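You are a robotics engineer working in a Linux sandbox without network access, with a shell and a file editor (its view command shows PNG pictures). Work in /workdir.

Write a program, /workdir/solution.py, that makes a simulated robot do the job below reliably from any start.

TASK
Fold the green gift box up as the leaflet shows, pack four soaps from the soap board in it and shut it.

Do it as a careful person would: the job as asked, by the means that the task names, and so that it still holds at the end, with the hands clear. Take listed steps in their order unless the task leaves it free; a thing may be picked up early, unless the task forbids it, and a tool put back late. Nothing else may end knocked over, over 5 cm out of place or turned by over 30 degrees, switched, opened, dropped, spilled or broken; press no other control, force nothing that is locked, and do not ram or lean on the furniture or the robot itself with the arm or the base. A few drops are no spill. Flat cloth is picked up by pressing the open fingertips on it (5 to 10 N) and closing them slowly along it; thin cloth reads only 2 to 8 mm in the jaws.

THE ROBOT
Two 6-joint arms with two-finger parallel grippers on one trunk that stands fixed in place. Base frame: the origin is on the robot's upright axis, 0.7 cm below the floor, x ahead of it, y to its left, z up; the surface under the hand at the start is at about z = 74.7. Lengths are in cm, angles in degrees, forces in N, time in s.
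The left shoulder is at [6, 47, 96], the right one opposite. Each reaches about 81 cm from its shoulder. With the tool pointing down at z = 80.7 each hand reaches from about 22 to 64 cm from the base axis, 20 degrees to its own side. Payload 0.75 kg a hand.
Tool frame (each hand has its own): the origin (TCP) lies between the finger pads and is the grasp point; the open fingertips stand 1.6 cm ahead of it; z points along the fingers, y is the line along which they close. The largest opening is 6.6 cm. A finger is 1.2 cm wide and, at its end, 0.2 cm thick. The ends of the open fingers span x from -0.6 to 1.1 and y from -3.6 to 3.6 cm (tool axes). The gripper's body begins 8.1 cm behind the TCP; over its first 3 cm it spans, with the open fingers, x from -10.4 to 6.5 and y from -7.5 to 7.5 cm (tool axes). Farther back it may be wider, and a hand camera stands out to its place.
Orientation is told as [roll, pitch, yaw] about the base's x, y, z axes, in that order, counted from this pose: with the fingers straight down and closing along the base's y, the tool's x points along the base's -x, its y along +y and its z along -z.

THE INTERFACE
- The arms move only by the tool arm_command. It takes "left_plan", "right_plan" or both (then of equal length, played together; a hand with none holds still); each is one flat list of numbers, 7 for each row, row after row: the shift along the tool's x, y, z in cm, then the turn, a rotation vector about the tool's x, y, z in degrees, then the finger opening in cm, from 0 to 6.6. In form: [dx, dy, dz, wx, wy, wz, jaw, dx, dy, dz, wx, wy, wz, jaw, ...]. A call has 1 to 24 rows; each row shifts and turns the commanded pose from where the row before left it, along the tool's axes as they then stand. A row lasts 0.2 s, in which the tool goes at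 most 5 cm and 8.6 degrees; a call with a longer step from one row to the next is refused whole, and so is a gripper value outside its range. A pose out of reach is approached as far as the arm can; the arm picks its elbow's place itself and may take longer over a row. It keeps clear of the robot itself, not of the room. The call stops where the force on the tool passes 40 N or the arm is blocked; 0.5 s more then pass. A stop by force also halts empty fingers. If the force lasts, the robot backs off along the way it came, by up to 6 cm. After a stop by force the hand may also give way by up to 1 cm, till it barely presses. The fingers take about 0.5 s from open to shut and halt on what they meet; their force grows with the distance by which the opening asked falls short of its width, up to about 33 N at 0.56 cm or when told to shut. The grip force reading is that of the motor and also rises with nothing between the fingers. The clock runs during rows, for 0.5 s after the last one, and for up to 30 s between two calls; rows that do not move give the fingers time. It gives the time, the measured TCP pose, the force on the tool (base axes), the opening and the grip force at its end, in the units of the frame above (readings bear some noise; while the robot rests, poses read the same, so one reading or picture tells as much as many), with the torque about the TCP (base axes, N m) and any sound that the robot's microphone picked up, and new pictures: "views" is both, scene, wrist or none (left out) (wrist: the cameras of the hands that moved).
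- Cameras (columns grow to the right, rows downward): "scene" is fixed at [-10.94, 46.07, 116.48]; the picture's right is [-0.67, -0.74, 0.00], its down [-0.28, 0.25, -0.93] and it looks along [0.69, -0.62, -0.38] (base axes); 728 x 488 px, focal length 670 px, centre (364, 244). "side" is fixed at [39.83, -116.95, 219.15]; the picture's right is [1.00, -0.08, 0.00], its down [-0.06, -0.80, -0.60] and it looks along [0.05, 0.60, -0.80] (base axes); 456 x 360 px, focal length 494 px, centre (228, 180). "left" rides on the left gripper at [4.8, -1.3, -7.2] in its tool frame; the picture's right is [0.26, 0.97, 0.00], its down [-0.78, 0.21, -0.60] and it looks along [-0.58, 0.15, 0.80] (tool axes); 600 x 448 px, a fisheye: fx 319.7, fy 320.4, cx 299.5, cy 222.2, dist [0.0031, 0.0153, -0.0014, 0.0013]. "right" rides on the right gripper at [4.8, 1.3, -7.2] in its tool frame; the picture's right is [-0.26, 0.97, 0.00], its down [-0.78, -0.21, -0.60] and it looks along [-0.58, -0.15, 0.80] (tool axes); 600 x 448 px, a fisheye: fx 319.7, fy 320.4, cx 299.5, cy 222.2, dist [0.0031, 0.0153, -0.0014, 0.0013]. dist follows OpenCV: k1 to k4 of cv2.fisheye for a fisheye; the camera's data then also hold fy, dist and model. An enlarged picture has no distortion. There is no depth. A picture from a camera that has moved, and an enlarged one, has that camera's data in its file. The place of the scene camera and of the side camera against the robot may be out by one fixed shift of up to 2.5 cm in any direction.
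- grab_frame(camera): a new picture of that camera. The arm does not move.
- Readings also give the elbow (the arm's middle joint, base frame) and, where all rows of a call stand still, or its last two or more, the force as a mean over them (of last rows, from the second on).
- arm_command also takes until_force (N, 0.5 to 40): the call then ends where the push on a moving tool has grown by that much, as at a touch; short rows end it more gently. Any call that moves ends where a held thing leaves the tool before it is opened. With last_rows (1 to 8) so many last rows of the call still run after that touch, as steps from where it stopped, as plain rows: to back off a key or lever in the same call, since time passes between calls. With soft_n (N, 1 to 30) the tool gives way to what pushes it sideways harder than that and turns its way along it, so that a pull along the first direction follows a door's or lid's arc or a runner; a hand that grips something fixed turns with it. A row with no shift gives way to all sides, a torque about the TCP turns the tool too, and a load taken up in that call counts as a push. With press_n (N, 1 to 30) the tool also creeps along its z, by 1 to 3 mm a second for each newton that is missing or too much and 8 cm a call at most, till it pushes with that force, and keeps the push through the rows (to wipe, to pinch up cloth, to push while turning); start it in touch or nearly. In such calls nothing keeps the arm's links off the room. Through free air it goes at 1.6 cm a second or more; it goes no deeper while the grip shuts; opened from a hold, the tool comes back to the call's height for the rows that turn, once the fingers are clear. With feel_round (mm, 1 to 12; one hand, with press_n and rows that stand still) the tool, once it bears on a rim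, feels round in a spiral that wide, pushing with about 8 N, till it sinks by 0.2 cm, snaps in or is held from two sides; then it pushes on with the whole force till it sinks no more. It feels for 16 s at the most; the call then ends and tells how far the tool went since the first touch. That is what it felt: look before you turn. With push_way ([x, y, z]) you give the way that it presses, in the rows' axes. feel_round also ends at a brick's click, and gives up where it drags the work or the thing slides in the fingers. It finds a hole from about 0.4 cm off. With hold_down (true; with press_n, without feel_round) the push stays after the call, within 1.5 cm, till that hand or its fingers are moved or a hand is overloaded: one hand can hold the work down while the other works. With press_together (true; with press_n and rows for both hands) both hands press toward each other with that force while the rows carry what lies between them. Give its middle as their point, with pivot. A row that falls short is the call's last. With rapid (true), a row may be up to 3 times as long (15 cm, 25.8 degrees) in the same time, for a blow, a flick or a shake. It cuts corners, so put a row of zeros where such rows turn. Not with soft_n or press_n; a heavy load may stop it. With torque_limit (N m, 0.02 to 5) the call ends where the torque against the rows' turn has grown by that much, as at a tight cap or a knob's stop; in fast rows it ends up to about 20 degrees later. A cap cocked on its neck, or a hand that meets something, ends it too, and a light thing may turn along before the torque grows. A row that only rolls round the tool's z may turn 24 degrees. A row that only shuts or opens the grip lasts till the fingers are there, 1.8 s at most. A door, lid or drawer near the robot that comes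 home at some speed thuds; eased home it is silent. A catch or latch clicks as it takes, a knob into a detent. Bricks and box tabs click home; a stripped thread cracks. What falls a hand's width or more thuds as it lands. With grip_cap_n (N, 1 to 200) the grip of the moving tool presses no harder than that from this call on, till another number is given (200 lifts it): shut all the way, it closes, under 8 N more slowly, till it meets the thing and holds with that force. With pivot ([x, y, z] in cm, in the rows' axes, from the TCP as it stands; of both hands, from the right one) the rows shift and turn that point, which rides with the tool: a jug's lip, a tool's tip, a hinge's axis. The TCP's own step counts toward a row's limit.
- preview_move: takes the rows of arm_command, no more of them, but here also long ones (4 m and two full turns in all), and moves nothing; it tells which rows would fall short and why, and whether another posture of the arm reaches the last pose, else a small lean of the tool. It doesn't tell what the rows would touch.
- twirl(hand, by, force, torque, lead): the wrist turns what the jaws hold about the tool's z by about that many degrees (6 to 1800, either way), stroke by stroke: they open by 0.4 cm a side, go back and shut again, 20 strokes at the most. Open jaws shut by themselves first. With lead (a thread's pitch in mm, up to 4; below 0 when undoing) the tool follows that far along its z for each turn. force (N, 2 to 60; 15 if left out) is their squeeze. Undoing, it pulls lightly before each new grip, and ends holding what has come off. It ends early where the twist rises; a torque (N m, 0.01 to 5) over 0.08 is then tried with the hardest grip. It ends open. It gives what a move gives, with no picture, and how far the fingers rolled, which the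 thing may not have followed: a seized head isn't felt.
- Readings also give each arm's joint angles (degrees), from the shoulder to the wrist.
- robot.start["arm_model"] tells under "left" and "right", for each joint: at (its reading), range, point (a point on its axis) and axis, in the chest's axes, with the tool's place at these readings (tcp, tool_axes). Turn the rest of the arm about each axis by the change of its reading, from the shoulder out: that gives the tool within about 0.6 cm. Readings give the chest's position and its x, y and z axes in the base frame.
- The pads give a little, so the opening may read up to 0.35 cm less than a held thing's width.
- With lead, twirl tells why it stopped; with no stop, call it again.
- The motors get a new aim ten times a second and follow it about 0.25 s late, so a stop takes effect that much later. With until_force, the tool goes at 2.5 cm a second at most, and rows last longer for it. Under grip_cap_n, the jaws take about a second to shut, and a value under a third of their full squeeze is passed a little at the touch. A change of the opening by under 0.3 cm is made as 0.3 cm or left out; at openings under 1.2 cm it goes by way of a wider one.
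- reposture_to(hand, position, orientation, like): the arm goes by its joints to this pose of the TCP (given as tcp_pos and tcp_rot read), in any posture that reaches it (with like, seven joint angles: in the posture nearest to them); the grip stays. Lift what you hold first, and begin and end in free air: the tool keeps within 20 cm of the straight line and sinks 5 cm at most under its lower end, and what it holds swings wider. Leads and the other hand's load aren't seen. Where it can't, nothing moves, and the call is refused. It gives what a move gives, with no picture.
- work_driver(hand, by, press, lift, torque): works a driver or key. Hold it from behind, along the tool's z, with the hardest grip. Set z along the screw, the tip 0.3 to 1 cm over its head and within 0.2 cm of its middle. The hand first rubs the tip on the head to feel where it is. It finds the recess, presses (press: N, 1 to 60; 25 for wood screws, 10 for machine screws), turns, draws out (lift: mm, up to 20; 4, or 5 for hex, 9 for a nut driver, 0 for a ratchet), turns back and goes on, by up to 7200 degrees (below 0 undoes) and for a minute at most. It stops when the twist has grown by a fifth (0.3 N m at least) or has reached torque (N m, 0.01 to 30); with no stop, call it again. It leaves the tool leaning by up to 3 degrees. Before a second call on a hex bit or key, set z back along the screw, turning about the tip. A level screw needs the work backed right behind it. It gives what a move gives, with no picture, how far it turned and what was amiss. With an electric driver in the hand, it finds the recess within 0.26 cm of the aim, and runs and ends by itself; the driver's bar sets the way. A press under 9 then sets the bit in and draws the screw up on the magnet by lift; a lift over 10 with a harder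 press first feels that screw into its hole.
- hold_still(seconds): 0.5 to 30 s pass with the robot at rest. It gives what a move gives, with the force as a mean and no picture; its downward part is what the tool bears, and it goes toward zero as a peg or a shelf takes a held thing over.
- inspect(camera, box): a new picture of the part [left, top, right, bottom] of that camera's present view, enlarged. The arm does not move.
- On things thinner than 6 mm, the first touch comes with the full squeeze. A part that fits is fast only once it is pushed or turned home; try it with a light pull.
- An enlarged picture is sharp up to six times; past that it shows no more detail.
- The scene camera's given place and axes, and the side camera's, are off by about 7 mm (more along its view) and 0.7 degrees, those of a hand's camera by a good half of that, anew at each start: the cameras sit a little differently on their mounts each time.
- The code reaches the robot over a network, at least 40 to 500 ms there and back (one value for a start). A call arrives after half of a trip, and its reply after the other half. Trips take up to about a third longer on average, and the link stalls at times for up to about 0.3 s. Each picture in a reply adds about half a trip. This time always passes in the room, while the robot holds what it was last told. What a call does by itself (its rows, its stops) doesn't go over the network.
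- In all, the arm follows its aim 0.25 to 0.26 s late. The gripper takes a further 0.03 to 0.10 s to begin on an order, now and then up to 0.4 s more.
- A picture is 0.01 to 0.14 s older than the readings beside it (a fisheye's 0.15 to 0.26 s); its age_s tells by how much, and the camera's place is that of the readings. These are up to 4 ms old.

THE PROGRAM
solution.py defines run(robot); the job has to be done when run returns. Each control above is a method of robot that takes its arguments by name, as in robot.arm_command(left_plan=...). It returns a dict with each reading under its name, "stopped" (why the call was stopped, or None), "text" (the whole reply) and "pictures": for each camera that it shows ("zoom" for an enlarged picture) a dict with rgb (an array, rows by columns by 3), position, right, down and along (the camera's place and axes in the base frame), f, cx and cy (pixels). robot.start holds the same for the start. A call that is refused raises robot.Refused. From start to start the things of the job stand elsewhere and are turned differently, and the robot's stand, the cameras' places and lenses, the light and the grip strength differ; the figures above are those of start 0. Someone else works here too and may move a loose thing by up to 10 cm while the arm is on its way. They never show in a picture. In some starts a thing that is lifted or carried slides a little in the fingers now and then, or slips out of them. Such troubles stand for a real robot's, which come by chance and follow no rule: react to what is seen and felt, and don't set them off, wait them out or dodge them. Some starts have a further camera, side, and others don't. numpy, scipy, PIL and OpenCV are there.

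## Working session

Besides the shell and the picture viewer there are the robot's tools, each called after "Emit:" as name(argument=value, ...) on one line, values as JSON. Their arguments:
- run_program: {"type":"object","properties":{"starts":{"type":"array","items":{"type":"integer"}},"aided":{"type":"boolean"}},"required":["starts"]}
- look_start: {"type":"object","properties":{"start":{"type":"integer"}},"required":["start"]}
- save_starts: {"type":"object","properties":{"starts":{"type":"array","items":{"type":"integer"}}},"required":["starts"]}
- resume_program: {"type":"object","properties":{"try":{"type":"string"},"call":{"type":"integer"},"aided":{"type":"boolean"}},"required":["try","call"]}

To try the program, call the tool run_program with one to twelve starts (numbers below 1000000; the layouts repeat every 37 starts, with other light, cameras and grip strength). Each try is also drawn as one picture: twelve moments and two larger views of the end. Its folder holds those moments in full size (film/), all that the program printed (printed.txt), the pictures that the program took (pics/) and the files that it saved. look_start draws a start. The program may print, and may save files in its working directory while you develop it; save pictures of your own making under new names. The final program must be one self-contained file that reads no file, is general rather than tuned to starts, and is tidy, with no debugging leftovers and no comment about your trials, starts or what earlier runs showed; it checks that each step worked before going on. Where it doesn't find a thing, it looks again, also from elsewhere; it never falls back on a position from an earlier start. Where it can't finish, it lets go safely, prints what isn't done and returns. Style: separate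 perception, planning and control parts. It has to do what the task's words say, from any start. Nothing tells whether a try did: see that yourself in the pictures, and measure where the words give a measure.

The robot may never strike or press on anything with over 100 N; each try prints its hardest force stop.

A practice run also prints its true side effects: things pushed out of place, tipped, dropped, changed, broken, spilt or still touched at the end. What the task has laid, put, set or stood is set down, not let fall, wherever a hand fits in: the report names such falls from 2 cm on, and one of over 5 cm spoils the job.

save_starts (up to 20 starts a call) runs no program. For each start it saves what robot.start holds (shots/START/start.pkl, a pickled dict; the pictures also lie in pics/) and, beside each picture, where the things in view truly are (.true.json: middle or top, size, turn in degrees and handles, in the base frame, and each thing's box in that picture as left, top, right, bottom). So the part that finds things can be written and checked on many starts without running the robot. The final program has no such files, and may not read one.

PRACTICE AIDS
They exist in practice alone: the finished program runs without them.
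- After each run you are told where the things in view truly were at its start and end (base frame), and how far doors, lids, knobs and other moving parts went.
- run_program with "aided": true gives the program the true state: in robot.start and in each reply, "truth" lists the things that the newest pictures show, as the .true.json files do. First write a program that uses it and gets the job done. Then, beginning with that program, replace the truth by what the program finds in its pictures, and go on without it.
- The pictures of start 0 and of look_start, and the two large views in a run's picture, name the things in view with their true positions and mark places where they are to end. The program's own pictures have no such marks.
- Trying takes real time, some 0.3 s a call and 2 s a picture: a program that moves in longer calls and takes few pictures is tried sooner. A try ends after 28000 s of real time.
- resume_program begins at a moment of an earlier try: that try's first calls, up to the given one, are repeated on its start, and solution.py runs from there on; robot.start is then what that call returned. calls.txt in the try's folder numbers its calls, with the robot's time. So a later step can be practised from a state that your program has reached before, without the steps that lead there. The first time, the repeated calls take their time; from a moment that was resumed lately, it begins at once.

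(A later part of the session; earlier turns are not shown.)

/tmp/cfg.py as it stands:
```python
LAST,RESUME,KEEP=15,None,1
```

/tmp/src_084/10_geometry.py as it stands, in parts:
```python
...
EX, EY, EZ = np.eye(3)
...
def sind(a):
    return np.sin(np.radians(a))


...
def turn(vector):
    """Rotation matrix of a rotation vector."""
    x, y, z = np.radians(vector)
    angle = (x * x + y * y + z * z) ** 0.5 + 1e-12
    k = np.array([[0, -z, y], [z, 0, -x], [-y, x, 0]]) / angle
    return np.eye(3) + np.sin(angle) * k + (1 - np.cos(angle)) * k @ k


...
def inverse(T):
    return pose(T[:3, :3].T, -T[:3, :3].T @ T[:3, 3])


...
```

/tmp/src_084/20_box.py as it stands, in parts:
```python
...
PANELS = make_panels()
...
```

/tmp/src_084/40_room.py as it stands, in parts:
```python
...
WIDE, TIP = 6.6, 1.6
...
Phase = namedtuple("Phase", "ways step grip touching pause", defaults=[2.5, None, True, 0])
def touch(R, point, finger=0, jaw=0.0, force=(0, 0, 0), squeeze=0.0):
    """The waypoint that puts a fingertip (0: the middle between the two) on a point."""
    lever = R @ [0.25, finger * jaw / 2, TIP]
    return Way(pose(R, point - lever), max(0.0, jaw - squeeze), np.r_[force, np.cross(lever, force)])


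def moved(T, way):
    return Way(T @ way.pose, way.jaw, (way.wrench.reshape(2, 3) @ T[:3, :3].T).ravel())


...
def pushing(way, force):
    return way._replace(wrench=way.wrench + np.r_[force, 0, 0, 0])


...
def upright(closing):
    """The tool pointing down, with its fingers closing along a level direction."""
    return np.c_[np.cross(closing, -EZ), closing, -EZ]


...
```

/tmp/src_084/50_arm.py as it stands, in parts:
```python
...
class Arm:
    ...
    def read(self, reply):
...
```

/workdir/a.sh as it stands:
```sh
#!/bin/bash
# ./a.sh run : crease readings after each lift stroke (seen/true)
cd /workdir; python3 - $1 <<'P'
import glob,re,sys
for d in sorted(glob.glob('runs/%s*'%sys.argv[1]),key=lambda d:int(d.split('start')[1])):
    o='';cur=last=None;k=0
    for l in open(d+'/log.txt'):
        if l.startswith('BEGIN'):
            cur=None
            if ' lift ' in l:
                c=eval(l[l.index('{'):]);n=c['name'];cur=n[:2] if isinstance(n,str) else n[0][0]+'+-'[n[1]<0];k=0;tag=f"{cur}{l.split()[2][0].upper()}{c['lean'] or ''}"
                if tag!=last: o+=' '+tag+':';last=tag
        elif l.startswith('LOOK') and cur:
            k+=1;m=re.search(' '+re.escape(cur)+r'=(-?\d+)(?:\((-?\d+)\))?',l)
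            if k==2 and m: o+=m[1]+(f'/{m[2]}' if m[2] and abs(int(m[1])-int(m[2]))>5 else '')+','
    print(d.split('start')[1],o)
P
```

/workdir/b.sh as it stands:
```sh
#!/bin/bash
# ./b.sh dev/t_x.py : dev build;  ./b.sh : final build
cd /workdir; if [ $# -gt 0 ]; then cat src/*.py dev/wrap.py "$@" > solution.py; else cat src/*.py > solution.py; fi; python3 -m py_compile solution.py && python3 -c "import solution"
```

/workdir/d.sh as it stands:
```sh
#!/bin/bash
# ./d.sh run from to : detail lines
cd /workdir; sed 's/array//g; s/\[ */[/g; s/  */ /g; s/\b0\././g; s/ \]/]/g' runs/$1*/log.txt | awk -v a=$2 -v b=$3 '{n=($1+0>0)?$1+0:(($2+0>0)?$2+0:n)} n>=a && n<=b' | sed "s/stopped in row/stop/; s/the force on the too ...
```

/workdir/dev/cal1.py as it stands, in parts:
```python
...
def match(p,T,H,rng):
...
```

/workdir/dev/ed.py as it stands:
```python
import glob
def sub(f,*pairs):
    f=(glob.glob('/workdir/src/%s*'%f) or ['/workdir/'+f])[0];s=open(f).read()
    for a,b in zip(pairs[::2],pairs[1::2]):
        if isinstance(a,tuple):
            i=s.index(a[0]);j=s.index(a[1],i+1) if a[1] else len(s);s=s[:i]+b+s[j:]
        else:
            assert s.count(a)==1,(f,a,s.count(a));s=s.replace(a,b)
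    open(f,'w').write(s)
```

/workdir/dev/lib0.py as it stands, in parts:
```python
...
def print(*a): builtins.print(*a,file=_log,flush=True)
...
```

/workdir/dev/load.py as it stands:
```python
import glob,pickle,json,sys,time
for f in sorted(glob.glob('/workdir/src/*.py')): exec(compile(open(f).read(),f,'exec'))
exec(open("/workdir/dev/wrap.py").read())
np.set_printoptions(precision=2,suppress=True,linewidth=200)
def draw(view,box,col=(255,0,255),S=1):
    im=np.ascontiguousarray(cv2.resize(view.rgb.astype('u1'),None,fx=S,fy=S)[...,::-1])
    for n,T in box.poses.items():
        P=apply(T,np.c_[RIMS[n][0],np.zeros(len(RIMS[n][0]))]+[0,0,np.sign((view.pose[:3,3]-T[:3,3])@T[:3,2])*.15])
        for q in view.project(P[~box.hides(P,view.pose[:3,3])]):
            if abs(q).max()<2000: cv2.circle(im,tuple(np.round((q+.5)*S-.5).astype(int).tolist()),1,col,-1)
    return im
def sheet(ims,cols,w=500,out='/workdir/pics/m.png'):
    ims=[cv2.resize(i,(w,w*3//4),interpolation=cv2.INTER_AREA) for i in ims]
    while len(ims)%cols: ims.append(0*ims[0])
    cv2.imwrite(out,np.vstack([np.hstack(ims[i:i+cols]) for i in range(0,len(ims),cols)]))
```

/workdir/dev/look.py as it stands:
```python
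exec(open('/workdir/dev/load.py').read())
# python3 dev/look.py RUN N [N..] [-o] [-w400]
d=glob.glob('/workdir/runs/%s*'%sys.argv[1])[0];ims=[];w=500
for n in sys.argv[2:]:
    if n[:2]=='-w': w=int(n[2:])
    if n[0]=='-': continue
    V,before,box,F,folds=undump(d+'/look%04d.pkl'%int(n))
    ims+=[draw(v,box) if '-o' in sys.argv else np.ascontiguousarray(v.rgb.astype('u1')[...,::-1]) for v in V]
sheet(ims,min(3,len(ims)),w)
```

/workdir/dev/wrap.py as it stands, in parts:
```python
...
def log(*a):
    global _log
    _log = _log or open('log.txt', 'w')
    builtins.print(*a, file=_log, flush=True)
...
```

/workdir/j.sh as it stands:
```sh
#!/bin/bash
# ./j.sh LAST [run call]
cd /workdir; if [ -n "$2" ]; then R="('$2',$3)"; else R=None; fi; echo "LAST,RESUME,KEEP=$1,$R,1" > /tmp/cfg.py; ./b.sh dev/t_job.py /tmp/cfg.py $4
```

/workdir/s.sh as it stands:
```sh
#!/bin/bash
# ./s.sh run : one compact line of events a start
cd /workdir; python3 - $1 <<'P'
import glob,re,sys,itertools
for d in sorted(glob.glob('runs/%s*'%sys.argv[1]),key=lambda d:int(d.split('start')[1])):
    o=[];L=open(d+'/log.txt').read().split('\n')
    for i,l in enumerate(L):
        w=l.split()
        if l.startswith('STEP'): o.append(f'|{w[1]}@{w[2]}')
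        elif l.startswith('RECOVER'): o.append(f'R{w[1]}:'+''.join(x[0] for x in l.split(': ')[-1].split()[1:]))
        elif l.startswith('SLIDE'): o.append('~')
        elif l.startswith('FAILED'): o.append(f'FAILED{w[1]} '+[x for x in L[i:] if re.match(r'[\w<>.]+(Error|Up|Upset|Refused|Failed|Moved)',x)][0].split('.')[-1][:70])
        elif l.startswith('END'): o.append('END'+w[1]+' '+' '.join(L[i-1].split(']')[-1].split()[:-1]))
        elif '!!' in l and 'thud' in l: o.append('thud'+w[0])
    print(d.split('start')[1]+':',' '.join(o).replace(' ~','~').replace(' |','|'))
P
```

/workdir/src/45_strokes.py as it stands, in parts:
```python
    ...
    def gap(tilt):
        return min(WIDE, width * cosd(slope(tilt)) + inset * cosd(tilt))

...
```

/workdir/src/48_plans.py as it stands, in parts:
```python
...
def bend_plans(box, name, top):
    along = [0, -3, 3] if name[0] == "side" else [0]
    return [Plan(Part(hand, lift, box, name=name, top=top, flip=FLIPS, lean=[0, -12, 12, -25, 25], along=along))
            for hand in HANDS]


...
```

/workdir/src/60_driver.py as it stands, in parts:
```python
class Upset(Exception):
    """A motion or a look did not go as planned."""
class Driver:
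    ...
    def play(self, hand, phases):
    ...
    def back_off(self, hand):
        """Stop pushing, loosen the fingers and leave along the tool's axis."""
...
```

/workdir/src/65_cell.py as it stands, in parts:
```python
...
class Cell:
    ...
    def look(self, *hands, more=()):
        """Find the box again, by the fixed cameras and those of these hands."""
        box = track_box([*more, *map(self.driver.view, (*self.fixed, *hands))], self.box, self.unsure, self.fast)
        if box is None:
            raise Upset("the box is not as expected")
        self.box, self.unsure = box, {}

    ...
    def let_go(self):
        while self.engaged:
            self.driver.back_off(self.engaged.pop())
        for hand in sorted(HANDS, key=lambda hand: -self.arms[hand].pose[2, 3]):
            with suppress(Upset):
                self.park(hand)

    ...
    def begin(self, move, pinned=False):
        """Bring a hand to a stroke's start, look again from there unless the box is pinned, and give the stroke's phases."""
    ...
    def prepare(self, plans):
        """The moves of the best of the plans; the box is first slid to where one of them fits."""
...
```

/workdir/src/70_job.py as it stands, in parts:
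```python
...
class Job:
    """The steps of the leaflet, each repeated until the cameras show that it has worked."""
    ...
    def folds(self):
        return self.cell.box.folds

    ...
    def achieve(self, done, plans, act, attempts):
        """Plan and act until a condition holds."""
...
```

```bash
cd /workdir && grep -n "class Spy" -A22 dev/wrap.py | cut -c1-200; cat > /tmp/x.py <<'E'
def trial(cell, hand, name, flip, start=-2.4, force=20, cap=13, lean=0, inset=0.57, sq=1.0, side=0, along=0, yaw=0, end=9):
    panel = PANELS[name]; width = ((panel.corners - panel.pivot[:2]) @ panel.outward[:2]).max()
    level = turn(EZ*yaw) @ turn(panel.outward * lean) @ upright(flip * panel.outward); g = width + inset
    def way(tilt, jaw=WIDE, height=0.0, push=0.0, squeeze=0.0, s=0):
        point = panel.pivot + panel.axis * along - panel.outward * inset + EZ * (0.1 + height + 0.6 * abs(sind(lean)))
        return moved(cell.box.frame, touch(turn(panel.axis * tilt) @ level, point, -flip, min(WIDE, jaw), -EZ * push - panel.outward * s, squeeze))
    d = cell.driver; a = cell.arms[hand]
    d.move(hand, [way(start, height=8)], touching=False); cell.look(hand)
    d.play(hand, [Phase([way(start, height=.9)], touching=False), Phase([way(start), way(start, push=force)])]); B0 = SPY.frame; f0 = a.force[2]
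    d.play(hand, [Phase([way(start, g, push=force, squeeze=s) for s in (0, .8*sq)], grip=cap)]); g0 = a.gap; B1 = SPY.frame
    d.play(hand, [Phase([way(t, g, push=force, squeeze=sq, s=side) for t in np.linspace(start, end, 4)[1:]])]); r = [round(SPY.folds[name])]; g1 = a.gap; ff = SPY.r[hand + '_finger_force']; B2 = SPY.frame
    d.move(hand, [a.way] * 4); r += [round(SPY.folds[name])]
    d.play(hand, [Phase([way(0, g, push=5)]), Phase([way(0, push=1)] * 2), Phase([way(0, height=1)])])
    u = lambda A, B: round(float((inverse(A) @ B)[:3, 3] @ panel.outward), 2)
    return f'F{f0:.0f} g {g0} {g1} ff {ff} box {u(B0,B1)} {u(B1,B2)} ang {r} rest {SPY.folds[name]:.0f}'
VAR = [{}, dict(cap=6), dict(cap=9), dict(cap=20), dict(cap=33), dict(start=-5), dict(start=0), dict(start=2), dict(force=12), dict(force=27), dict(lean=-6), dict(lean=6),
       dict(side=5), dict(side=-5), dict(yaw=10), dict(sq=.4), dict(sq=2), dict(along=3), dict(flip=-1), {}]
def bend(self, name, top, wanted, least):
    move, = self.cell.prepare(bend_plans(self.cell.box, name, top)); self.cell.begin(move)
    for v in VAR:
        try: log('TRIAL', v, trial(self.cell, move.hand, name, **{'flip': move.choice['flip'], **v}) if 'flip' not in v else '-')
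        except Upset: log('TRIAL', v, 'upset'); self.driver.back_off(move.hand)
Job.bend = bend
E
./j.sh 3 087_start28 226 /tmp/x.py
```

```text
32:class Spy:
33-    def __init__(s, robot):
34-        s.robot, s.start, s.Refused, s.n, s.folds, s.frame, s.tilt, s.soaps = robot, robot.start, robot.Refused, 0, {}, None, 0, []
35-        s.note(robot.start)
36-        if 'arm_model' not in s.start: s.start = {**pickle.load(open('/workdir/shots/0/start.pkl', 'rb')), **s.start}
37-    def note(s, r):
38-        s.r = r
39-        if r.get('truth'):
40-            d = {t['name'][15:]: t['now'] for t in r['truth'] if 'now' in t}
41-            s.folds.update({k: d[v] for k, v in NAMES.items() if v in d})
42-            f = true_frame(r['truth']); s.frame = s.frame if f is None else f
43-            s.tilt = ([t['tilt'] for t in r['truth'] if t['name'] == 'green gift box'] + [s.tilt])[0]
44-            s.soaps = [t for t in r['truth'] if t['name'] == 'soap'] or s.soaps
45-    def __getattr__(s, name):
46-        def call(**kw):
47-            r = getattr(s.robot, name)(**kw); s.n += 1; s.note(r)
48-            odd = [l for l in r['text'].split('\n') if l and not l.startswith(('left_', 'right_', 'chest', 'clock', 'truth', 'stops so far', 'taken')) and 'joints allow' not in l and 'picture' not 
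49-            if odd: log(s.n, '  !!', [l[:160] for l in odd])
50-            return r
51-        return call
```

Emit:
resume_program(try="087_start28", call=226, aided=true)

```text
start 28: the program ran to its end; ended at 792 s after 250 calls; force stops 0; side effects: none; picture: runs/088_start28/film.png
truly, at the start (base frame, cm): green gift box middle [33.6, -17.0, 74.9], turned 172.0 degrees; soap middle [47.5, 8.7, 76.6], turned -52.0 degrees; green gift box inside top [33.6, -17.2, 75.1], turned 172.0 degrees; soap middle [65.5, 22.8, 76.6], turned -56.0 degrees; soap middle [59.8, 17.6, 76.6], turned -53.0 degrees; soap middle [53.2, 13.8, 76.6], turned -57.0 degrees; green gift box left side middle [45.9, -18.8, 74.9], turned to 0.0 degrees (shut 90.0, open 0.0); green gift box back wall middle [32.1, -27.8, 74.9], turned to -0.0 degrees (shut 90.0, open 0.0); green gift box left back ear middle [44.4, -29.4, 74.9], turned to 0.0 degrees (shut 90.0, open 0.0); green gift box front wall middle [35.1, -6.2, 74.9], turned to -0.0 degrees (shut 90.0, open 0.0); green gift box left front ear middle [47.4, -8.1, 74.9], turned to -0.0 degrees (shut 90.0, open 0.0); green gift box wall top middle [35.6, -3.1, 74.9], turned to -0.0 degrees (shut 90.0, open 0.0); green gift box right side middle [21.3, -15.3, 74.9], turned to 0.0 degrees (shut 90.0, open 0.0); green gift box right back ear middle [19.8, -25.9, 74.9], turned to 0.0 degrees (shut 90.0, open 0.0); green gift box inner wall middle [36.0, -0.1, 74.9], turned to 0.0 degrees (shut 90.0, open 0.0); green gift box lid middle [30.6, -38.1, 74.9], turned to 0.0 degrees (shut 90.0, open 0.0)
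truly, at the end (base frame, cm): green gift box middle [45.1, -20.4, 74.9], turned 147.0 degrees; soap middle [47.6, 8.7, 76.6], turned -52.0 degrees; green gift box inside top [45.0, -20.6, 75.1], turned 147.0 degrees; soap middle [65.5, 22.8, 76.6], turned -56.0 degrees; soap middle [59.9, 17.6, 76.6], turned -53.0 degrees; soap middle [53.2, 13.8, 76.6], turned -57.0 degrees; green gift box lid flap middle [27.9, -46.5, 74.9], turned to 0.0 degrees (shut 90.0, open 0.0); green gift box lid middle [33.4, -38.2, 74.9], turned to -0.0 degrees (shut 90.0, open 0.0); green gift box left lid wing middle [42.6, -44.8, 74.9], turned to -0.0 degrees (shut 90.0, open 0.0); green gift box right lid wing middle [23.7, -32.3, 74.9], turned to 0.0 degrees (shut 90.0, open 0.0); green gift box left back ear middle [47.8, -35.1, 77.6], turned to -8.5 degrees (shut 90.0, open 0.0); gift box leaflet middle [57.9, -42.2, 88.0], turned -119.0 degrees; green gift box back wall middle [39.1, -29.6, 74.9], turned to 0.0 degrees (shut 90.0, open 0.0); green gift box right back ear middle [28.9, -22.6, 74.9], turned to 0.3 degrees (shut 90.0, open 0.0); green gift box left side middle [53.4, -25.9, 77.7], turned to 85.5 degrees (shut 90.0, open 0.0)
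truly, parts that move: green gift box left side turns from 90 (shut) to 0 (open) degrees: 0 at the start, 0 to 146 on the way, 85.5 at the end; green gift box back wall turns from 90 (shut) to 0 (open) degrees: -0 at the start, -0.4 to -0 on the way, 0 at the end; green gift box left back ear turns from 90 (shut) to 0 (open) degrees: 0 at the start, -22.3 to 0 on the way, -8.5 at the end; green gift box front wall turns from 90 (shut) to 0 (open) degrees: -0 at the start, -0.2 to 0.2 on the way, 0 at the end; green gift box left front ear turns from 90 (shut) to 0 (open) degrees: -0 at the start, -22 to -0 on the way, -8.3 at the end; green gift box wall top turns from 90 (shut) to 0 (open) degrees: -0 at the start, -0 to -0 on the way, -0 at the end; green gift box right side turns from 90 (shut) to 0 (open) degrees: 0 at the start, 0 to 13.6 on the way, 0 at the end; green gift box right back ear turns from 90 (shut) to 0 (open) degrees: 0 at the start, 0 to 0.3 on the way, 0.3 at the end
```

```bash
cd /workdir && grep "TRIAL\|FAILED" runs/088*/log.txt | cut -c6-
```

```text
 {} F19 g 5.82 4.99 ff 0.1 box 0.05 -0.03 ang [0, 0] rest 0
 {'cap': 6} F17 g 6.07 5.27 ff 0.4 box -0.0 0.05 ang [0, 0] rest -0
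 {'cap': 9} F18 g 6.07 5.91 ff 7.7 box 0.1 -0.03 ang [12, 12] rest 0
 {'cap': 20} F16 g 5.84 5.01 ff 0.0 box 0.08 -0.25 ang [0, 0] rest 0
 {'cap': 33} F20 g 5.77 5.31 ff 5.3 box 0.04 -0.18 ang [11, 11] rest 0
 {'start': -5} F22 g 5.41 4.88 ff 0.1 box 0.0 -0.21 ang [0, 0] rest 0
 {'start': 0} F22 g 6.05 4.99 ff 0.2 box 0.09 0.11 ang [1, 1] rest 1
 {'start': 2} F18 g 5.22 4.95 ff 0.9 box 0.22 0.12 ang [1, 1] rest 0
 {'force': 12} F16 g 5.84 5.11 ff 0.1 box 0.06 -0.09 ang [0, 0] rest 0
 {'force': 27} F22 g 6.1 5.73 ff 11.3 box 0.09 0.01 ang [11, 11] rest 0
 {'lean': -6} F17 g 5.93 5.06 ff 0.0 box 0.09 0.01 ang [0, 0] rest 0
 {'lean': 6} F21 g 6.03 5.41 ff 8.0 box 0.03 0.0 ang [12, 12] rest 0
 {'side': 5} F23 g 6.07 5.87 ff 7.7 box 0.04 -0.15 ang [12, 12] rest 0
 {'side': -5} F20 g 6.1 5.13 ff 2.1 box 0.07 0.47 ang [1, 1] rest 1
 {'yaw': 10} F19 g 6.19 5.93 ff 12.2 box 0.13 -0.08 ang [14, 14] rest 0
 {'sq': 0.4} F21 g 6.1 5.98 ff 5.6 box 0.02 0.05 ang [12, 12] rest 0
 {'sq': 2} F20 g 5.96 4.07 ff 0.3 box 0.06 0.15 ang [0, 0] rest 0
 {'along': 3} F20 g 5.96 4.95 ff 0.1 box 0.06 -0.07 ang [0, 0] rest 0
 {'flip': -1} -
 {} F21 g 6.19 4.99 ff 0.2 box 0.06 -0.04 ang [0, 0] rest 0
```

```bash
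cd /workdir && python3 - <<'E'
s=open('/tmp/x.py').read(); s=s[:s.index('VAR =')]
s=s.replace("return f'F{f0:.0f} g {g0} {g1} ff {ff} box {u(B0,B1)} {u(B1,B2)} ang {r} rest {SPY.folds[name]:.0f}'","return f'{r[1]}({g1-g:.1f},{u(B1,B2):.1f})'.replace('0.','.')")
s+='''VAR = [{}, dict(cap=9), dict(cap=9, side=4), dict(cap=11, side=4), dict(cap=13, side=4), dict(cap=9, side=7), dict(cap=13, sq=.45, side=4), dict(cap=9, side=4, start=-1)]
def bend(self, name, top, wanted, least):
  for name in (('side',-1), 'flap', ('wing', 1)):
    move, = self.cell.prepare(bend_plans(self.cell.box, name, top)); self.cell.begin(move); log('TRIAL', move.choice)
    for v in VAR:
        o = []
        for k in range(3):
            try: o.append(trial(self.cell, move.hand, name, flip=move.choice['flip'], lean=move.choice['lean'], inset=.57 if name[0] == 'side' else 1.25, end=9 if name[0] == 'side' else 7, **v))
            except Upset: o.append('upset'); self.driver.back_off(move.hand)
        log('TRIAL', v, *o)
    self.cell.let_go()
Job.bend = bend
'''
open('/tmp/x.py','w').write(s)
E
./j.sh 3 087_start28 226 /tmp/x.py
```

```text
(no output)
```

Emit:
resume_program(try="087_start28", call=226, aided=true)

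```text
start 28: the program ran to its end; ended at 1817 s after 914 calls; force stops 1, the hardest at 48 N; side effects: none; picture: runs/089_start28/film.png
truly, at the start (base frame, cm): green gift box middle [33.6, -17.0, 74.9], turned 172.0 degrees; soap middle [47.5, 8.7, 76.6], turned -52.0 degrees; green gift box inside top [33.6, -17.2, 75.1], turned 172.0 degrees; soap middle [65.5, 22.8, 76.6], turned -56.0 degrees; soap middle [59.8, 17.6, 76.6], turned -53.0 degrees; soap middle [53.2, 13.8, 76.6], turned -57.0 degrees; green gift box left side middle [45.9, -18.8, 74.9], turned to 0.0 degrees (shut 90.0, open 0.0); green gift box back wall middle [32.1, -27.8, 74.9], turned to -0.0 degrees (shut 90.0, open 0.0); green gift box left back ear middle [44.4, -29.4, 74.9], turned to 0.0 degrees (shut 90.0, open 0.0); green gift box front wall middle [35.1, -6.2, 74.9], turned to -0.0 degrees (shut 90.0, open 0.0); green gift box left front ear middle [47.4, -8.1, 74.9], turned to -0.0 degrees (shut 90.0, open 0.0); green gift box wall top middle [35.6, -3.1, 74.9], turned to -0.0 degrees (shut 90.0, open 0.0); green gift box right side middle [21.3, -15.3, 74.9], turned to 0.0 degrees (shut 90.0, open 0.0); green gift box right back ear middle [19.8, -25.9, 74.9], turned to 0.0 degrees (shut 90.0, open 0.0); green gift box inner wall middle [36.0, -0.1, 74.9], turned to 0.0 degrees (shut 90.0, open 0.0); green gift box lid middle [30.6, -38.1, 74.9], turned to 0.0 degrees (shut 90.0, open 0.0)
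truly, at the end (base frame, cm): green gift box middle [34.3, -13.9, 74.9], turned 151.0 degrees; soap middle [46.4, 10.4, 76.6], turned -56.0 degrees; green gift box inside top [34.2, -14.0, 75.1], turned 151.0 degrees; soap middle [65.4, 23.1, 76.6], turned -60.0 degrees; soap middle [59.3, 18.4, 76.6], turned -57.0 degrees; soap middle [52.5, 15.1, 76.6], turned -61.0 degrees; green gift box left lid wing middle [33.6, -38.3, 74.9], turned to 0.3 degrees (shut 90.0, open 0.0); green gift box lid flap middle [19.0, -41.1, 75.0], turned to 1.1 degrees (shut 90.0, open 0.0); green gift box left back ear middle [38.0, -28.3, 77.6], turned to -8.4 degrees (shut 90.0, open 0.0); green gift box lid middle [23.9, -32.5, 74.9], turned to 0.0 degrees (shut 90.0, open 0.0); gift box leaflet middle [58.9, -42.7, 88.0], turned -117.0 degrees; green gift box back wall middle [29.0, -23.4, 74.9], turned to -0.0 degrees (shut 90.0, open 0.0); green gift box right lid wing middle [13.8, -27.2, 74.9], turned to 0.1 degrees (shut 90.0, open 0.0); green gift box left side middle [42.9, -18.7, 77.7], turned to 85.9 degrees (shut 90.0, open 0.0); green gift box right back ear middle [18.2, -17.2, 74.9], turned to 0.2 degrees (shut 90.0, open 0.0)
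truly, parts that move: green gift box left side turns from 90 (shut) to 0 (open) degrees: 0 at the start, 0 to 90.9 on the way, 85.9 at the end; green gift box back wall turns from 90 (shut) to 0 (open) degrees: -0 at the start, -0.5 to -0 on the way, -0 at the end; green gift box left back ear turns from 90 (shut) to 0 (open) degrees: 0 at the start, -8.7 to 0 on the way, -8.4 at the end; green gift box front wall turns from 90 (shut) to 0 (open) degrees: -0 at the start, -0.1 to 0.3 on the way, 0.1 at the end; green gift box left front ear turns from 90 (shut) to 0 (open) degrees: -0 at the start, -8.5 to -0 on the way, -8.2 at the end; green gift box wall top turns from 90 (shut) to 0 (open) degrees: -0 at the start, -0.1 to -0 on the way, -0.1 at the end; green gift box right side turns from 90 (shut) to 0 (open) degrees: 0 at the start, 0 to 12.6 on the way, 0 at the end; green gift box right back ear turns from 90 (shut) to 0 (open) degrees: 0 at the start, 0 to 0.3 on the way, 0.2 at the end
```

```bash
cd /workdir && grep "TRIAL\|FAILED" runs/089*/log.txt | cut -c6-
```

```text
 {'name': ('side', -1), 'top': 172, 'flip': 1, 'lean': 0, 'along': 3}
 {} 0(-.9,-.0) 0(-1.0,.1) 0(-1.1,-.0)
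 {'cap': 9} 0(-.9,.0) 0(-1.0,.0) 0(-1.0,.0)
 {'cap': 9, 'side': 4} 12(.0,-.1) 12(-.1,-.2) 12(-.1,-.1)
 {'cap': 11, 'side': 4} 0(-1.0,-.3) 12(-.1,-.1) 12(-.1,-.1)
 {'cap': 13, 'side': 4} 0(-1.2,-.3) 11(-.5,-.2) 12(-.2,-.1)
 {'cap': 9, 'side': 7} 12(-.2,-.2) 12(-.3,-.3) 12(-.0,-.2)
 {'cap': 13, 'sq': 0.45, 'side': 4} 12(-.1,-.1) 12(-.1,-.1) 13(-.0,-.0)
 {'cap': 9, 'side': 4, 'start': -1} 0(-1.0,.0) 0(-1.0,-.0) 0(-.8,-.0)
 {'name': 'flap', 'top': 172, 'flip': -1, 'lean': 0, 'along': 0}
 {} 0(-1.2,-.2) 11(-.5,-.0) 12(-.1,.0)
 {'cap': 9} 12(-.1,.0) 12(-.0,-.0) 12(-.0,.0)
 {'cap': 9, 'side': 4} 11(-.1,-.0) 11(-.0,.0) 11(-.1,-.0)
 {'cap': 11, 'side': 4} 12(.0,-.0) 11(-.2,.0) 12(-.0,.0)
 {'cap': 13, 'side': 4} 12(-.2,-.1) 12(-.1,-.0) 11(-.1,.0)
 {'cap': 9, 'side': 7} 11(-.2,-.1) 11(-.1,-.1) 11(-.2,-.0)
 {'cap': 13, 'sq': 0.45, 'side': 4} 12(.0,.0) 11(-.1,-.0) upset
 {'cap': 9, 'side': 4, 'start': -1} 0(-.9,.2) 8(-.1,-.0) 11(.2,.0)
 {'name': ('wing', 1), 'top': 172, 'flip': -1, 'lean': 0, 'along': 0}
 {} 12(-.0,.0) 12(-.1,.0) 12(-.0,.0)
 {'cap': 9} 13(.1,.0) 13(-.1,.0) 12(.1,.0)
 {'cap': 9, 'side': 4} 12(-.1,.0) 12(-.1,.0) 13(.2,.0)
 {'cap': 11, 'side': 4} 13(-.1,.0) 12(-.1,.0) 12(-.1,.0)
 {'cap': 13, 'side': 4} 12(.0,-.0) 12(-.1,.0) 12(-.0,.0)
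 {'cap': 9, 'side': 7} 12(-.0,-.0) 12(-.1,.1) 12(.0,.0)
 {'cap': 13, 'sq': 0.45, 'side': 4} 13(.0,.0) 12(-.2,.0) 12(-.0,.0)
 {'cap': 9, 'side': 4, 'start': -1} 9(-.1,.0) 11(.0,.0) 12(.0,.0)
```

```bash
cd /workdir && cat > /tmp/e.py <<'E'
import sys; sys.path.insert(0,'dev')
from ed import sub
sub('45','start, force, cap = (-2.4, 20, 13) if angle < 5 else (-1, 16 if angle < 25 else 12, 9)','start, force = (-2.6, 20) if angle < 5 else (-1, 16 if angle < 25 else 12)',
'for s in (0, 0.8)], grip=cap),','for s in (0, 0.7)], grip=9),',
'Phase([way(t, gap(t), push=force, squeeze=1) for t in tilts[1:]])]','Phase([pushing(way(t, gap(t), push=force, squeeze=1), -0.2 * force * panel.outward) for t in tilts[1:]])]',
'''    The hand turns upright''','''    A light push inward keeps the pinning fingertip from sliding.
    The hand turns upright''')
sub('70','''                if carries:
                    self.served.add(slot)

        self.achieve(done, packing_plans, act, 12)''','''                if carries:
                    self.served.add(slot)
                elif k == 0:
                    raise Upset("a soap is out of reach")

        self.achieve(done, packing_plans, act, 12)''') if 0 else None
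E
python3 /tmp/e.py; ./j.sh 15
```

```text
(no output)
```

Emit:
run_program(starts=[37,38,41,42,43,44,46,49,54,57,63,64], aided=true)

```text
start 37: the simulator could not run this start; take another

start 38: the simulator could not run this start; take another

start 41: the simulator could not run this start; take another

start 42: the program ran to its end; ended at 2223 s after 1013 calls; force stops 0; side effects: none; picture: runs/090_start42/film.png
truly, at the start (base frame, cm): green gift box middle [44.1, -23.9, 73.9], turned 156.0 degrees; soap middle [54.9, 22.3, 75.6], turned 121.0 degrees; green gift box inside top [44.0, -24.1, 74.1], turned 156.0 degrees; soap middle [41.7, 14.9, 75.6], turned 120.0 degrees; soap middle [35.4, 10.4, 75.6], turned 117.0 degrees; soap middle [48.7, 17.9, 75.6], turned 116.0 degrees; soap board middle [45.2, 16.4, 74.2], turned 119.0 degrees; green gift box right side middle [32.7, -18.8, 73.9], turned to 0.0 degrees (shut 90.0, open 0.0); green gift box right back ear middle [28.4, -28.7, 73.9], turned to 0.0 degrees (shut 90.0, open 0.0); green gift box right front ear middle [37.2, -9.0, 73.9], turned to -0.0 degrees (shut 90.0, open 0.0); green gift box back wall middle [39.6, -33.9, 73.9], turned to -0.0 degrees (shut 90.0, open 0.0); green gift box front wall middle [48.5, -13.9, 73.9], turned to -0.0 degrees (shut 90.0, open 0.0); green gift box wall top middle [49.8, -11.1, 73.9], turned to -0.0 degrees (shut 90.0, open 0.0); green gift box inner wall middle [51.0, -8.3, 73.9], turned to -0.0 degrees (shut 90.0, open 0.0); green gift box left side middle [55.4, -29.0, 73.9], turned to -0.0 degrees (shut 90.0, open 0.0); green gift box right lid wing middle [24.9, -39.1, 73.9], turned to 0.0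 degrees (shut 90.0, open 0.0)
truly, at the end (base frame, cm): green gift box inside top [41.2, -13.8, 74.1], turned -169.0 degrees; green gift box right back ear middle [36.0, -22.6, 76.7], turned to 89.5 degrees (shut 90.0, open 0.0); green gift box back wall middle [42.7, -21.7, 76.7], turned to 87.7 degrees (shut 90.0, open 0.0); green gift box right lid wing middle [32.1, -15.7, 77.3], turned to 89.0 degrees (shut 90.0, open 0.0); green gift box right side middle [31.7, -15.4, 76.7], turned to 89.7 degrees (shut 90.0, open 0.0); green gift box lid middle [41.3, -14.3, 79.5], turned to 92.1 degrees (shut 90.0, open 0.0)
truly, parts that move: green gift box right side turns from 90 (shut) to 0 (open) degrees: 0 at the start, 0 to 148.5 on the way, 89.7 at the end; green gift box right back ear turns from 90 (shut) to 0 (open) degrees: 0 at the start, -28.8 to 149.1 on the way, 89.5 at the end; green gift box right front ear turns from 90 (shut) to 0 (open) degrees: -0 at the start, -28.4 to 143.9 on the way, 89.6 at the end; green gift box back wall turns from 90 (shut) to 0 (open) degrees: -0 at the start, -1.7 to 90.5 on the way, 87.7 at the end; green gift box front wall turns from 90 (shut) to 0 (open) degrees: -0 at the start, -1.1 to 90.5 on the way, 89.7 at the end; green gift box wall top turns from 90 (shut) to 0 (open) degrees: -0 at the start, -0.1 to 80.5 on the way, 74.9 at the end; green gift box inner wall turns from 90 (shut) to 0 (open) degrees: -0 at the start, -0 to 123.9 on the way, 104.1 at the end; green gift box left side turns from 90 (shut) to 0 (open) degrees: -0 at the start, -0 to 146.8 on the way, 89.7 at the end

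start 43: the simulator could not run this start; take another

start 44: the simulator could not run this start; take another

start 46: the simulator could not run this start; take another

start 49: the program ran to its end; ended at 2113 s after 1048 calls; force stops 1, the hardest at 40 N; side effects: none; picture: runs/090_start49/film.png
truly, at the start (base frame, cm): green gift box middle [42.4, -22.9, 74.4], turned -178.0 degrees; soap middle [56.6, 24.9, 76.0], turned 139.0 degrees; green gift box inside top [42.4, -23.1, 74.5], turned -178.0 degrees; soap middle [52.0, 18.8, 76.0], turned 134.0 degrees; soap middle [46.2, 13.8, 76.0], turned 138.0 degrees; soap middle [41.7, 7.7, 76.0], turned 135.0 degrees; green gift box right front ear middle [29.7, -12.5, 74.4], turned to -0.0 degrees (shut 90.0, open 0.0); green gift box front wall middle [42.1, -12.0, 74.4], turned to -0.0 degrees (shut 90.0, open 0.0); green gift box wall top middle [42.0, -8.9, 74.4], turned to -0.0 degrees (shut 90.0, open 0.0); green gift box inner wall middle [41.9, -5.8, 74.4], turned to -0.0 degrees (shut 90.0, open 0.0); green gift box right side middle [30.0, -23.2, 74.4], turned to 0.0 degrees (shut 90.0, open 0.0); soap board middle [49.1, 16.3, 74.6], turned 137.0 degrees; green gift box left front ear middle [54.5, -11.8, 74.4], turned to -0.0 degrees (shut 90.0, open 0.0); green gift box right back ear middle [30.3, -34.0, 74.4], turned to 0.0 degrees (shut 90.0, open 0.0); green gift box back wall middle [42.7, -33.8, 74.4], turned to -0.0 degrees (shut 90.0, open 0.0); green gift box left side middle [54.8, -22.6, 74.4], turned to 0.0 degrees (shut 90.0, open 0.0)
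truly, at the end (base frame, cm): green gift box middle [36.4, -15.0, 74.4], turned -179.0 degrees; green gift box inside top [36.4, -15.2, 74.5], turned -179.0 degrees; green gift box right back ear middle [29.7, -22.9, 77.1], turned to 89.5 degrees (shut 90.0, open 0.0); green gift box back wall middle [36.5, -23.3, 77.1], turned to 87.8 degrees (shut 90.0, open 0.0); green gift box lid middle [36.4, -15.7, 79.7], turned to 93.5 degrees (shut 90.0, open 0.0); green gift box right lid wing middle [27.4, -15.5, 77.6], turned to 96.6 degrees (shut 90.0, open 0.0); green gift box right side middle [26.7, -15.1, 77.1], turned to 89.6 degrees (shut 90.0, open 0.0)
truly, parts that move: green gift box right front ear turns from 90 (shut) to 0 (open) degrees: -0 at the start, -36.7 to 142.2 on the way, 89.6 at the end; green gift box front wall turns from 90 (shut) to 0 (open) degrees: -0 at the start, -2.1 to 90.5 on the way, 89.5 at the end; green gift box wall top turns from 90 (shut) to 0 (open) degrees: -0 at the start, -0.1 to 82.8 on the way, 82.5 at the end; green gift box inner wall turns from 90 (shut) to 0 (open) degrees: -0 at the start, -0 to 127.8 on the way, 96.7 at the end; green gift box right side turns from 90 (shut) to 0 (open) degrees: 0 at the start, 0 to 150.7 on the way, 89.6 at the end; green gift box left front ear turns from 90 (shut) to 0 (open) degrees: -0 at the start, -18.9 to 142.8 on the way, 89.6 at the end; green gift box right back ear turns from 90 (shut) to 0 (open) degrees: 0 at the start, -37 to 148.3 on the way, 89.5 at the end; green gift box back wall turns from 90 (shut) to 0 (open) degrees: -0 at the start, -1.6 to 90.5 on the way, 87.8 at the end

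start 54: the simulator could not run this start; take another

start 57: the simulator could not run this start; take another

start 63: the program ran to its end; ended at 2218 s after 1105 calls; force stops 1, the hardest at 40 N; side effects: none; picture: runs/090_start63/film.png
truly, at the start (base frame, cm): green gift box middle [33.5, -27.0, 74.6], turned 153.0 degrees; soap middle [44.6, 6.4, 76.2], turned -81.0 degrees; green gift box inside top [33.4, -27.1, 74.7], turned 153.0 degrees; soap middle [52.0, 8.2, 76.2], turned -84.0 degrees; soap middle [29.5, 4.4, 76.2], turned -80.0 degrees; soap middle [37.0, 6.2, 76.2], turned -85.0 degrees; green gift box front wall middle [38.5, -17.3, 74.6], turned to -0.0 degrees (shut 90.0, open 0.0); green gift box wall top middle [40.0, -14.5, 74.6], turned to -0.0 degrees (shut 90.0, open 0.0); green gift box left front ear middle [49.5, -23.1, 74.6], turned to -0.0 degrees (shut 90.0, open 0.0); green gift box left side middle [44.6, -32.7, 74.6], turned to 0.0 degrees (shut 90.0, open 0.0); green gift box inner wall middle [41.3, -11.8, 74.6], turned to -0.0 degrees (shut 90.0, open 0.0); soap board middle [40.8, 6.3, 74.8], turned -82.0 degrees; green gift box right front ear middle [27.4, -11.7, 74.6], turned to -0.0 degrees (shut 90.0, open 0.0); gift box leaflet middle [65.1, -29.2, 87.7], turned -87.0 degrees; green gift box right side middle [22.5, -21.3, 74.6], turned to 0.0 degrees (shut 90.0, open 0.0); green gift box back wall middle [28.5, -36.7, 74.6], turned to -0.0 degrees (shut 90.0, open 0.0)
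truly, at the end (base frame, cm): green gift box middle [32.1, -12.5, 74.6], turned -176.0 degrees; green gift box inside top [32.2, -12.7, 74.7], turned -176.0 degrees; green gift box right back ear middle [26.0, -20.9, 77.4], turned to 89.5 degrees (shut 90.0, open 0.0); green gift box back wall middle [32.8, -20.8, 77.4], turned to 87.7 degrees (shut 90.0, open 0.0); green gift box lid middle [32.2, -13.2, 80.0], turned to 93.3 degrees (shut 90.0, open 0.0); green gift box right lid wing middle [23.0, -13.6, 77.8], turned to 90.2 degrees (shut 90.0, open 0.0); green gift box right side middle [22.5, -13.3, 77.4], turned to 89.6 degrees (shut 90.0, open 0.0)
truly, parts that move: green gift box front wall turns from 90 (shut) to 0 (open) degrees: -0 at the start, -1.7 to 90.5 on the way, 89.5 at the end; green gift box wall top turns from 90 (shut) to 0 (open) degrees: -0 at the start, -0.1 to 83.9 on the way, 81.5 at the end; green gift box left front ear turns from 90 (shut) to 0 (open) degrees: -0 at the start, -53.6 to 137.8 on the way, 89.6 at the end; green gift box left side turns from 90 (shut) to 0 (open) degrees: 0 at the start, 0 to 155.7 on the way, 89.6 at the end; green gift box inner wall turns from 90 (shut) to 0 (open) degrees: -0 at the start, -0 to 129.8 on the way, 97.6 at the end; green gift box right front ear turns from 90 (shut) to 0 (open) degrees: -0 at the start, -77.1 to 142 on the way, 89.6 at the end; green gift box right side turns from 90 (shut) to 0 (open) degrees: 0 at the start, 0 to 162.2 on the way, 89.6 at the end; green gift box back wall turns from 90 (shut) to 0 (open) degrees: -0 at the start, -2 to 90.5 on the way, 87.7 at the end

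start 64: the simulator could not run this start; take another
```

```bash
cd /workdir; ./s.sh 090 | sed 's/@[0-9]*//g; s/ fl=.*//'
```

```text
37: |0|1~|2~~|3~|4|5|6|7|8~|9|10~|11~~|12~|13 R863:binae R947:shso R1015:sinhaisb R1087:shso R1158:shso
38: |0|1|2|3~~|4~|5|6|7~|8~ R488:aws~ R556:aws~ R623:aws~ R692:aws~ R756:aws~~
41: |0|1~|2~|3~|4~|5|6|7~|8|9|10~|11~|12~|13~ R885:sinhaisb|14
42: |0|1|2|3~|4~|5|6|7~|8~|9|10|11~|12~|13~|14 END1013 ba=88(88) li=95(92)
43: |0|1|2|3|4~|5|6|7|8~|9|10|11|12~|13~ R847:shso R961:shso|14
44: |0|1~~|2~~|3~|4|5|6|7|8~|9|10|11~~|12~|13~ R969:sinhaisb
46: |0|1|2~|3~|4~|5|6~~|7~|8~|9|10|11~|12~|13~ R1021:sinhaisb
49: |0|1|2~ R219:aws|3~|4|5|6|7|8|9|10|11~|12~|13~|14 END1048 ba=88(88) li=87(94)
54: |0|1|2~|3~|4~|5|6|7|8 R556:aws R618:aws R669:binae
57: |0|1~~|2~~|3~|4|5~|6|7|8|9|10~~~|11~|12~|13~|14~
63: |0|1|2~~ R259:aws|3~|4~|5|6~~|7~|8~|9|10~|11~|12~|13~|14 END1105 ba=87(88) li=89(93)
64: |0|1|2~|3~|4|5|6~|7|8~|9|10|11~|12~|13 R892:sinhaisb R959:sinwisb
```

```bash
cd /workdir && for n in 37 41 57; do ls -l --time-style=full-iso runs/090_start$n/log.txt | cut -c40-60; tail -1 runs/090_start$n/log.txt | cut -c1-100; done; df -h /workdir /tmp | tail -2; du -sh runs; F='s/ e[-+][-+]=[-0-9()]*//g'; ./d.sh 090_start38 470 488 150 | sed "$F"
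```

```text
04 19:11:58.877265897
  1201 r at [-10.6  -2.2  29.1] e [ 0.   0.1 -0.2] F [7 6 4] gap 6.6 /6.6 0.2 
04 19:11:53.261265661
  1056 r at [  0.2 -28.7   9.1] e [ 0.2 -0.2  0.1] F [ 0 -2  4] gap 0.0 /0.0 11.2 
04 19:11:57.549265841
BEGIN 1085 left pin {'point': (0, 5.5, 5.52), 'force': 2, 'lean': 30, 'heading': 70, 'spin': 180}
/dev/vda        252G   15G   67G  18% /
/dev/vda        252G   15G   67G  18% /
13G	runs
LOOK 470 [39.6 -14.7 5.1] [. . .2] 0s
 471 l at [6.5 20.5 1.] e [. .1 -.] F [-5 6 3] gap .0 /.0 26.1 B=[39.8 -14.2 6.1]
 472 l at [6.2 7.1 6.7] e [-.3 -.2 .4] F [-7 10 4] gap 4.67 /4.6 1.1 s-=76 in=61 to=10 fr=79 s+=72 B=[39.9 -14.5 4.4]
 472 r at [4. -4.5 .2] e [-.1 -.5 -.] F [7 -6 26] gap .0 /.0 25.5 
 473 r at [3.9 -4.5 .2] e [-.1 -.5 -.] F [2 -10 19] gap .0 /.0 26.1 fr=80
 474 r at [3.9 -4.5 .2] e [-.1 -.5 -.] F [4 -7 19] gap .0 /.0 25.5 
 475 r at [4. -4.5 .2] e [-.1 -.4 -.] F [4 -7 25] gap .0 /.0 25.5 B=[39.9 -14.4 4.4]
 476 r at [4. -4.5 .2] e [-.1 -.4 -.] F [2 -7 24] gap .0 /.0 26.1 
LOOK 480 [39.7 -15. 3.2] [.1 . -.1] fr=86(80) 1s
 481 l at [6.1 6.4 5.] e [-.4 -.3 2.] F [-11 14 23] gap 5.24 /5.0 7.7 s-=77 in=68 to=12 fr=91 s+=75 B=[39.9 -14.4 4.2]
 482 r at [3.7 -4.4 10.7] e [-.3 . -.5] F [0 -1 -4] gap .0 /.0 25.9 s-=78 in=78 to=10 s+=77 B=[40. -14.5 4.]
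BEGIN 482 right squeeze_front {'u': -6.5, 'flip': 1, 'lean': 24}
 483 r at [-6.6 7.4 11.6] e [-.1 . -.1] F [0 -2 1] gap 5.24 /5.3 .1 in=82 to=9 s+=78
LOOK 486 [39.9 -15.1 2.9] [.2 -.1 -.1] 0s
 487 r at [-6.5 7.5 6.6] e [. .1 .4] F [-4 -1 9] gap 5.29 /5.3 1.3 s-=79 in=86 s+=79
488 !! ['stop 8 (right hand):  at 49 N 
 488 r at [-6.1 7.5 6.4] e [. . .] F [-1 -2 5] gap 3.7 /3.6 1.2 s-=80 in=94 to=6 s+=81 B=[40. -14.3 .6]
RECOVER 488 <run_path>.Upset: the arm was stopped
```

```bash
cd /workdir && for d in runs/0[0-6]* runs/07[0-6]*; do rm -rf $d/pics $d/film $d/look*.pkl; done; for d in runs/07[7-9]* runs/08*; do rm -rf $d/pics; done; du -sh runs; cat > g.sh <<'E'
#!/bin/bash
# ./g.sh run : sides and ears at the start of steps 3, 7, 8 and at each roll's end
cd /workdir; python3 - "$@" <<'P'
import glob,re,sys
for d in [d for a in sys.argv[1:] for d in sorted(glob.glob('runs/%s*'%a),key=lambda d:int(d.split('start')[1]))]:
    A={};o='';k=9
    for l in open(d+'/log.txt'):
        if re.match(r' +\d+ \w at',l):
            A.update(re.findall(r' ([a-z+-]+)=(-?\d+)',l))
            if ' l at' in l:
                k+=1
                if k in(3,4): o+=f" {'RO'[k-3]} {A.get('s-')}/{A.get('s+')} fr{A.get('fr')} in{A.get('in')} ez"+re.search(r' e \[(.*?)\]',l)[1].split()[2]
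        if re.match(r'STEP [378] ',l): o+=f" |{l[5]} {A.get('s-')}/{A.get('s+')}"
        if 'BEGIN' in l and 'roll_front' in l and o.count('R')<2: k=0
    print(d[-2:],o)
P
E
chmod +x g.sh; ./g.sh 090 087; ./a.sh 090 | cut -c1-130
```

```text
5.6G	runs
37  |3 86/85 |7 86/87 |8 86/87 R 84/84 fr79 in59 ez0.4 O 85/85 fr89 in116 ez-0.8
38  |3 76/72 |7 77/74 |8 77/73 R 76/72 fr79 in61 ez0.4 O 77/75 fr91 in68 ez2. R 76/72 fr85 in66 ez0.1 O 77/75 fr91 in75 ez1.9
41  |3 88/87 |7 87/87 |8 87/87 R 86/86 fr81 in63 ez0.3 O 88/88 fr87 in124 ez-0.9
42  |3 88/86 |7 88/86 |8 84/86 R 84/85 fr78 in70 ez0.1 O 84/85 fr90 in119 ez-1.
43  |3 92/86 |7 87/87 |8 87/87 R 87/86 fr81 in52 ez0.5 O 87/87 fr88 in116 ez-1.
44  |3 88/84 |7 88/86 |8 88/86 R 88/86 fr0 in26 ez-0. O 86/82 fr77 in58 ez0.4
46  |3 89/88 |7 88/86 |8 88/85 R 81/85 fr82 in62 ez0.4 O 83/85 fr88 in96 ez0.7 R 88/87 fr52 in75 ez-0.1 O 88/87 fr82 in75 ez-0.2
49  |3 89/85 |7 87/86 |8 87/86 R 85/85 fr86 in55 ez0.4 O 86/86 fr90 in123 ez-1.
54  |3 91/92 |7 89/90 |8 89/90 R 87/86 fr84 in55 ez0.5 O 87/86 fr88 in119 ez-0.8 R 88/88 fr80 in76 ez-0.3 O 90/90 fr70 in88 ez0.2
57  |3 88/86 |7 88/86 |8 88/86 R 86/85 fr77 in63 ez0.2 O 86/86 fr88 in116 ez-0.6
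63  |3 95/89 |7 90/84 |8 90/82 R 88/81 fr78 in64 ez0.4 O 88/85 fr89 in120 ez-0.7
64  |3 88/84 |7 88/85 |8 88/85 R 88/82 fr84 in59 ez0.3 O 88/85 fr90 in124 ez-1.
15  |3 88/86 |7 87/85 |8 86/85 R 85/85 fr78 in65 ez0.2 O 86/86 fr90 in127 ez-1.2
25 
27  |3 90/86 |7 86/87 |8 86/87 R 86/87 fr0 in24 ez-0.2 O 86/84 fr73 in70 ez0.4
28  |3 82/85 |7 83/86 |8 83/86 R 80/85 fr85 in57 ez0.4 O 82/85 fr90 in107 ez-0. R 83/85 fr84 in69 ez-0.2 O 90/90 fr80 in88 ez-0.3
29  |3 73/83 |7 73/85 |8 73/85 R 73/84 fr0 in24 ez-0.1 O 73/82 fr78 in64 ez0.2
30  |3 87/82 |7 88/84 |8 88/84 R 86/82 fr82 in58 ez0.3 O 86/86 fr89 in124 ez-0.8
31  |3 84/87 |7 85/87 |8 85/87 R 85/87 fr82 in50 ez0.7 O 88/88 fr86 in116 ez-0.7
32  |3 83/85 |7 84/85 |8 84/82 R 84/81 fr1 in30 ez0. O 84/81 fr2 in28 ez-1.2 R 84/81 fr76 in63 ez0.4 O 84/84 fr90 in117 ez-0.6
33  |3 90/87 |7 89/86 |8 87/86 R 81/83 fr88 in50 ez0.4 O 83/83 fr90 in113 ez-0.4
34  |3 92/88 |7 87/87 |8 87/87 R 86/83 fr79 in66 ez0.3 O 86/86 fr90 in127 ez-1.2
35  |3 90/87 |7 88/86 |8 88/86 R 87/84 fr83 in58 ez0.5 O 87/87 fr87 in121 ez-0.9
36  |3 88/84 |7 88/86 |8 88/86 R 88/86 fr0 in24 ez-0. O 87/85 fr74 in67 ez0.2
37  s+R-12:20,33,44,78,86, s-R:20,31,36,71,85, inR:13,21,27, flR:26,42,52, w+R12:25,48,90, w-R:24,42, w-R12:85, w-R:97,
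38  s+R12:7,20,16/32,14,19/27, s+R:41,84/73, s-R:1,20,32,44,73, s-R-12:96/76, inR:15,25,
41  s+R:22,33,49,80,87, s-R:21,35,73, s-R-12:87, inR:14,23,31, flR:22,42,55, w+R-12:25,42,87,97, w-R:25,44,91,
42  s+R:22,34,50,79,87, s-R:21,33,46,80,88, inR:15,25, flR:25,43,52, w+R12:18,35, w+R-25:77, w+R12:94, w-R:16,36,89,
43  s+R-12:21,31,46,78,87, s-R:-0,-0,3,18,29,41,77,91, inR:13,22,29, flR:22,40,52, w+R-25:22, w+R-12:33, w+R-25:72, w+R-12:93, w-R
44  s+R:20,30,44,74,86, s-R:6,22,32,44,74, s-R-25:88, inR:13,23,28, flR:26,47,57, w+R12:13,30,73, w+R-12:95, w-R:17,36, w-R25:80, 
46  s+R:22,33,46,79,89, s-R:21,32,42,74,89, inR:14,23,30, flR:26,45,54, w+R-12:23,40,85,97, w-R:25,44,89,
49  s+R:7,22,34,72,86, s-R:4,22,29,37,73,88, inR:14,22,29, flR:2,26,44,54, w+R-12:24,50,89, w-R:18,32,85,97,
54  s+R:18,30,38,77,93, s-R:21,33,46,80,90, inR:14,21,29,
57  s+R-12:21,34,48,79,86, s-R:15,29,36,72,88, inR-12:12,19,26, flR:23,44,52, w+R12:27,46,85,96, w-R:25,42,89,
63  s+R:9,22,32,47,80,92, s-R25:19, s-R12:32, s-R:48,81,83,95, inR:14,21,28, flR:26,45,51, w+R12:8,23,46,90, w-R:24,43,90,
64  s+R:2,19, s+R-12:32,46,78,85, s-R:15,26,41,73, s-R-12:88, inR:17,27, flR:2,27,45,54, w+R12:6,23,42, w+R-12:88,96, w-R:12,30,73
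```

```bash
cd /workdir && grep "^LOOK" runs/090_start38/log.txt | awk '$2<330' | grep "=" | cut -c1-90 | sed -n '3p;5p;7p;8p;20,23p'; N=$(grep "^LOOK.*s+=84(73)" runs/090_start38/log.txt | head -1 | awk '{print $2}'); M=$(grep "^LOOK.*s-=96(76)" runs/090_start38/log.txt | head -1 | awk '{print $2}'); python3 dev/look.py 090_start38 $N $M -o -w450
```

```text
LOOK 122 [ 46.2 -16.4 -22. ] [ 0.8 -0.4  0.1] s+=16(32) 1s
LOOK 152 [ 45.5 -16.5 -21.5] [ 0.7 -0.3  0.2] s+=19(27) 1s
LOOK 183 [ 44.6 -16.2 -21.8] [ 0.9 -0.4 -0. ] s+=84(73) 1s
LOOK 198 [ 44.7 -16.2 -21.3] [-0.1  0.   0.2] s-=1(0) 1s
```

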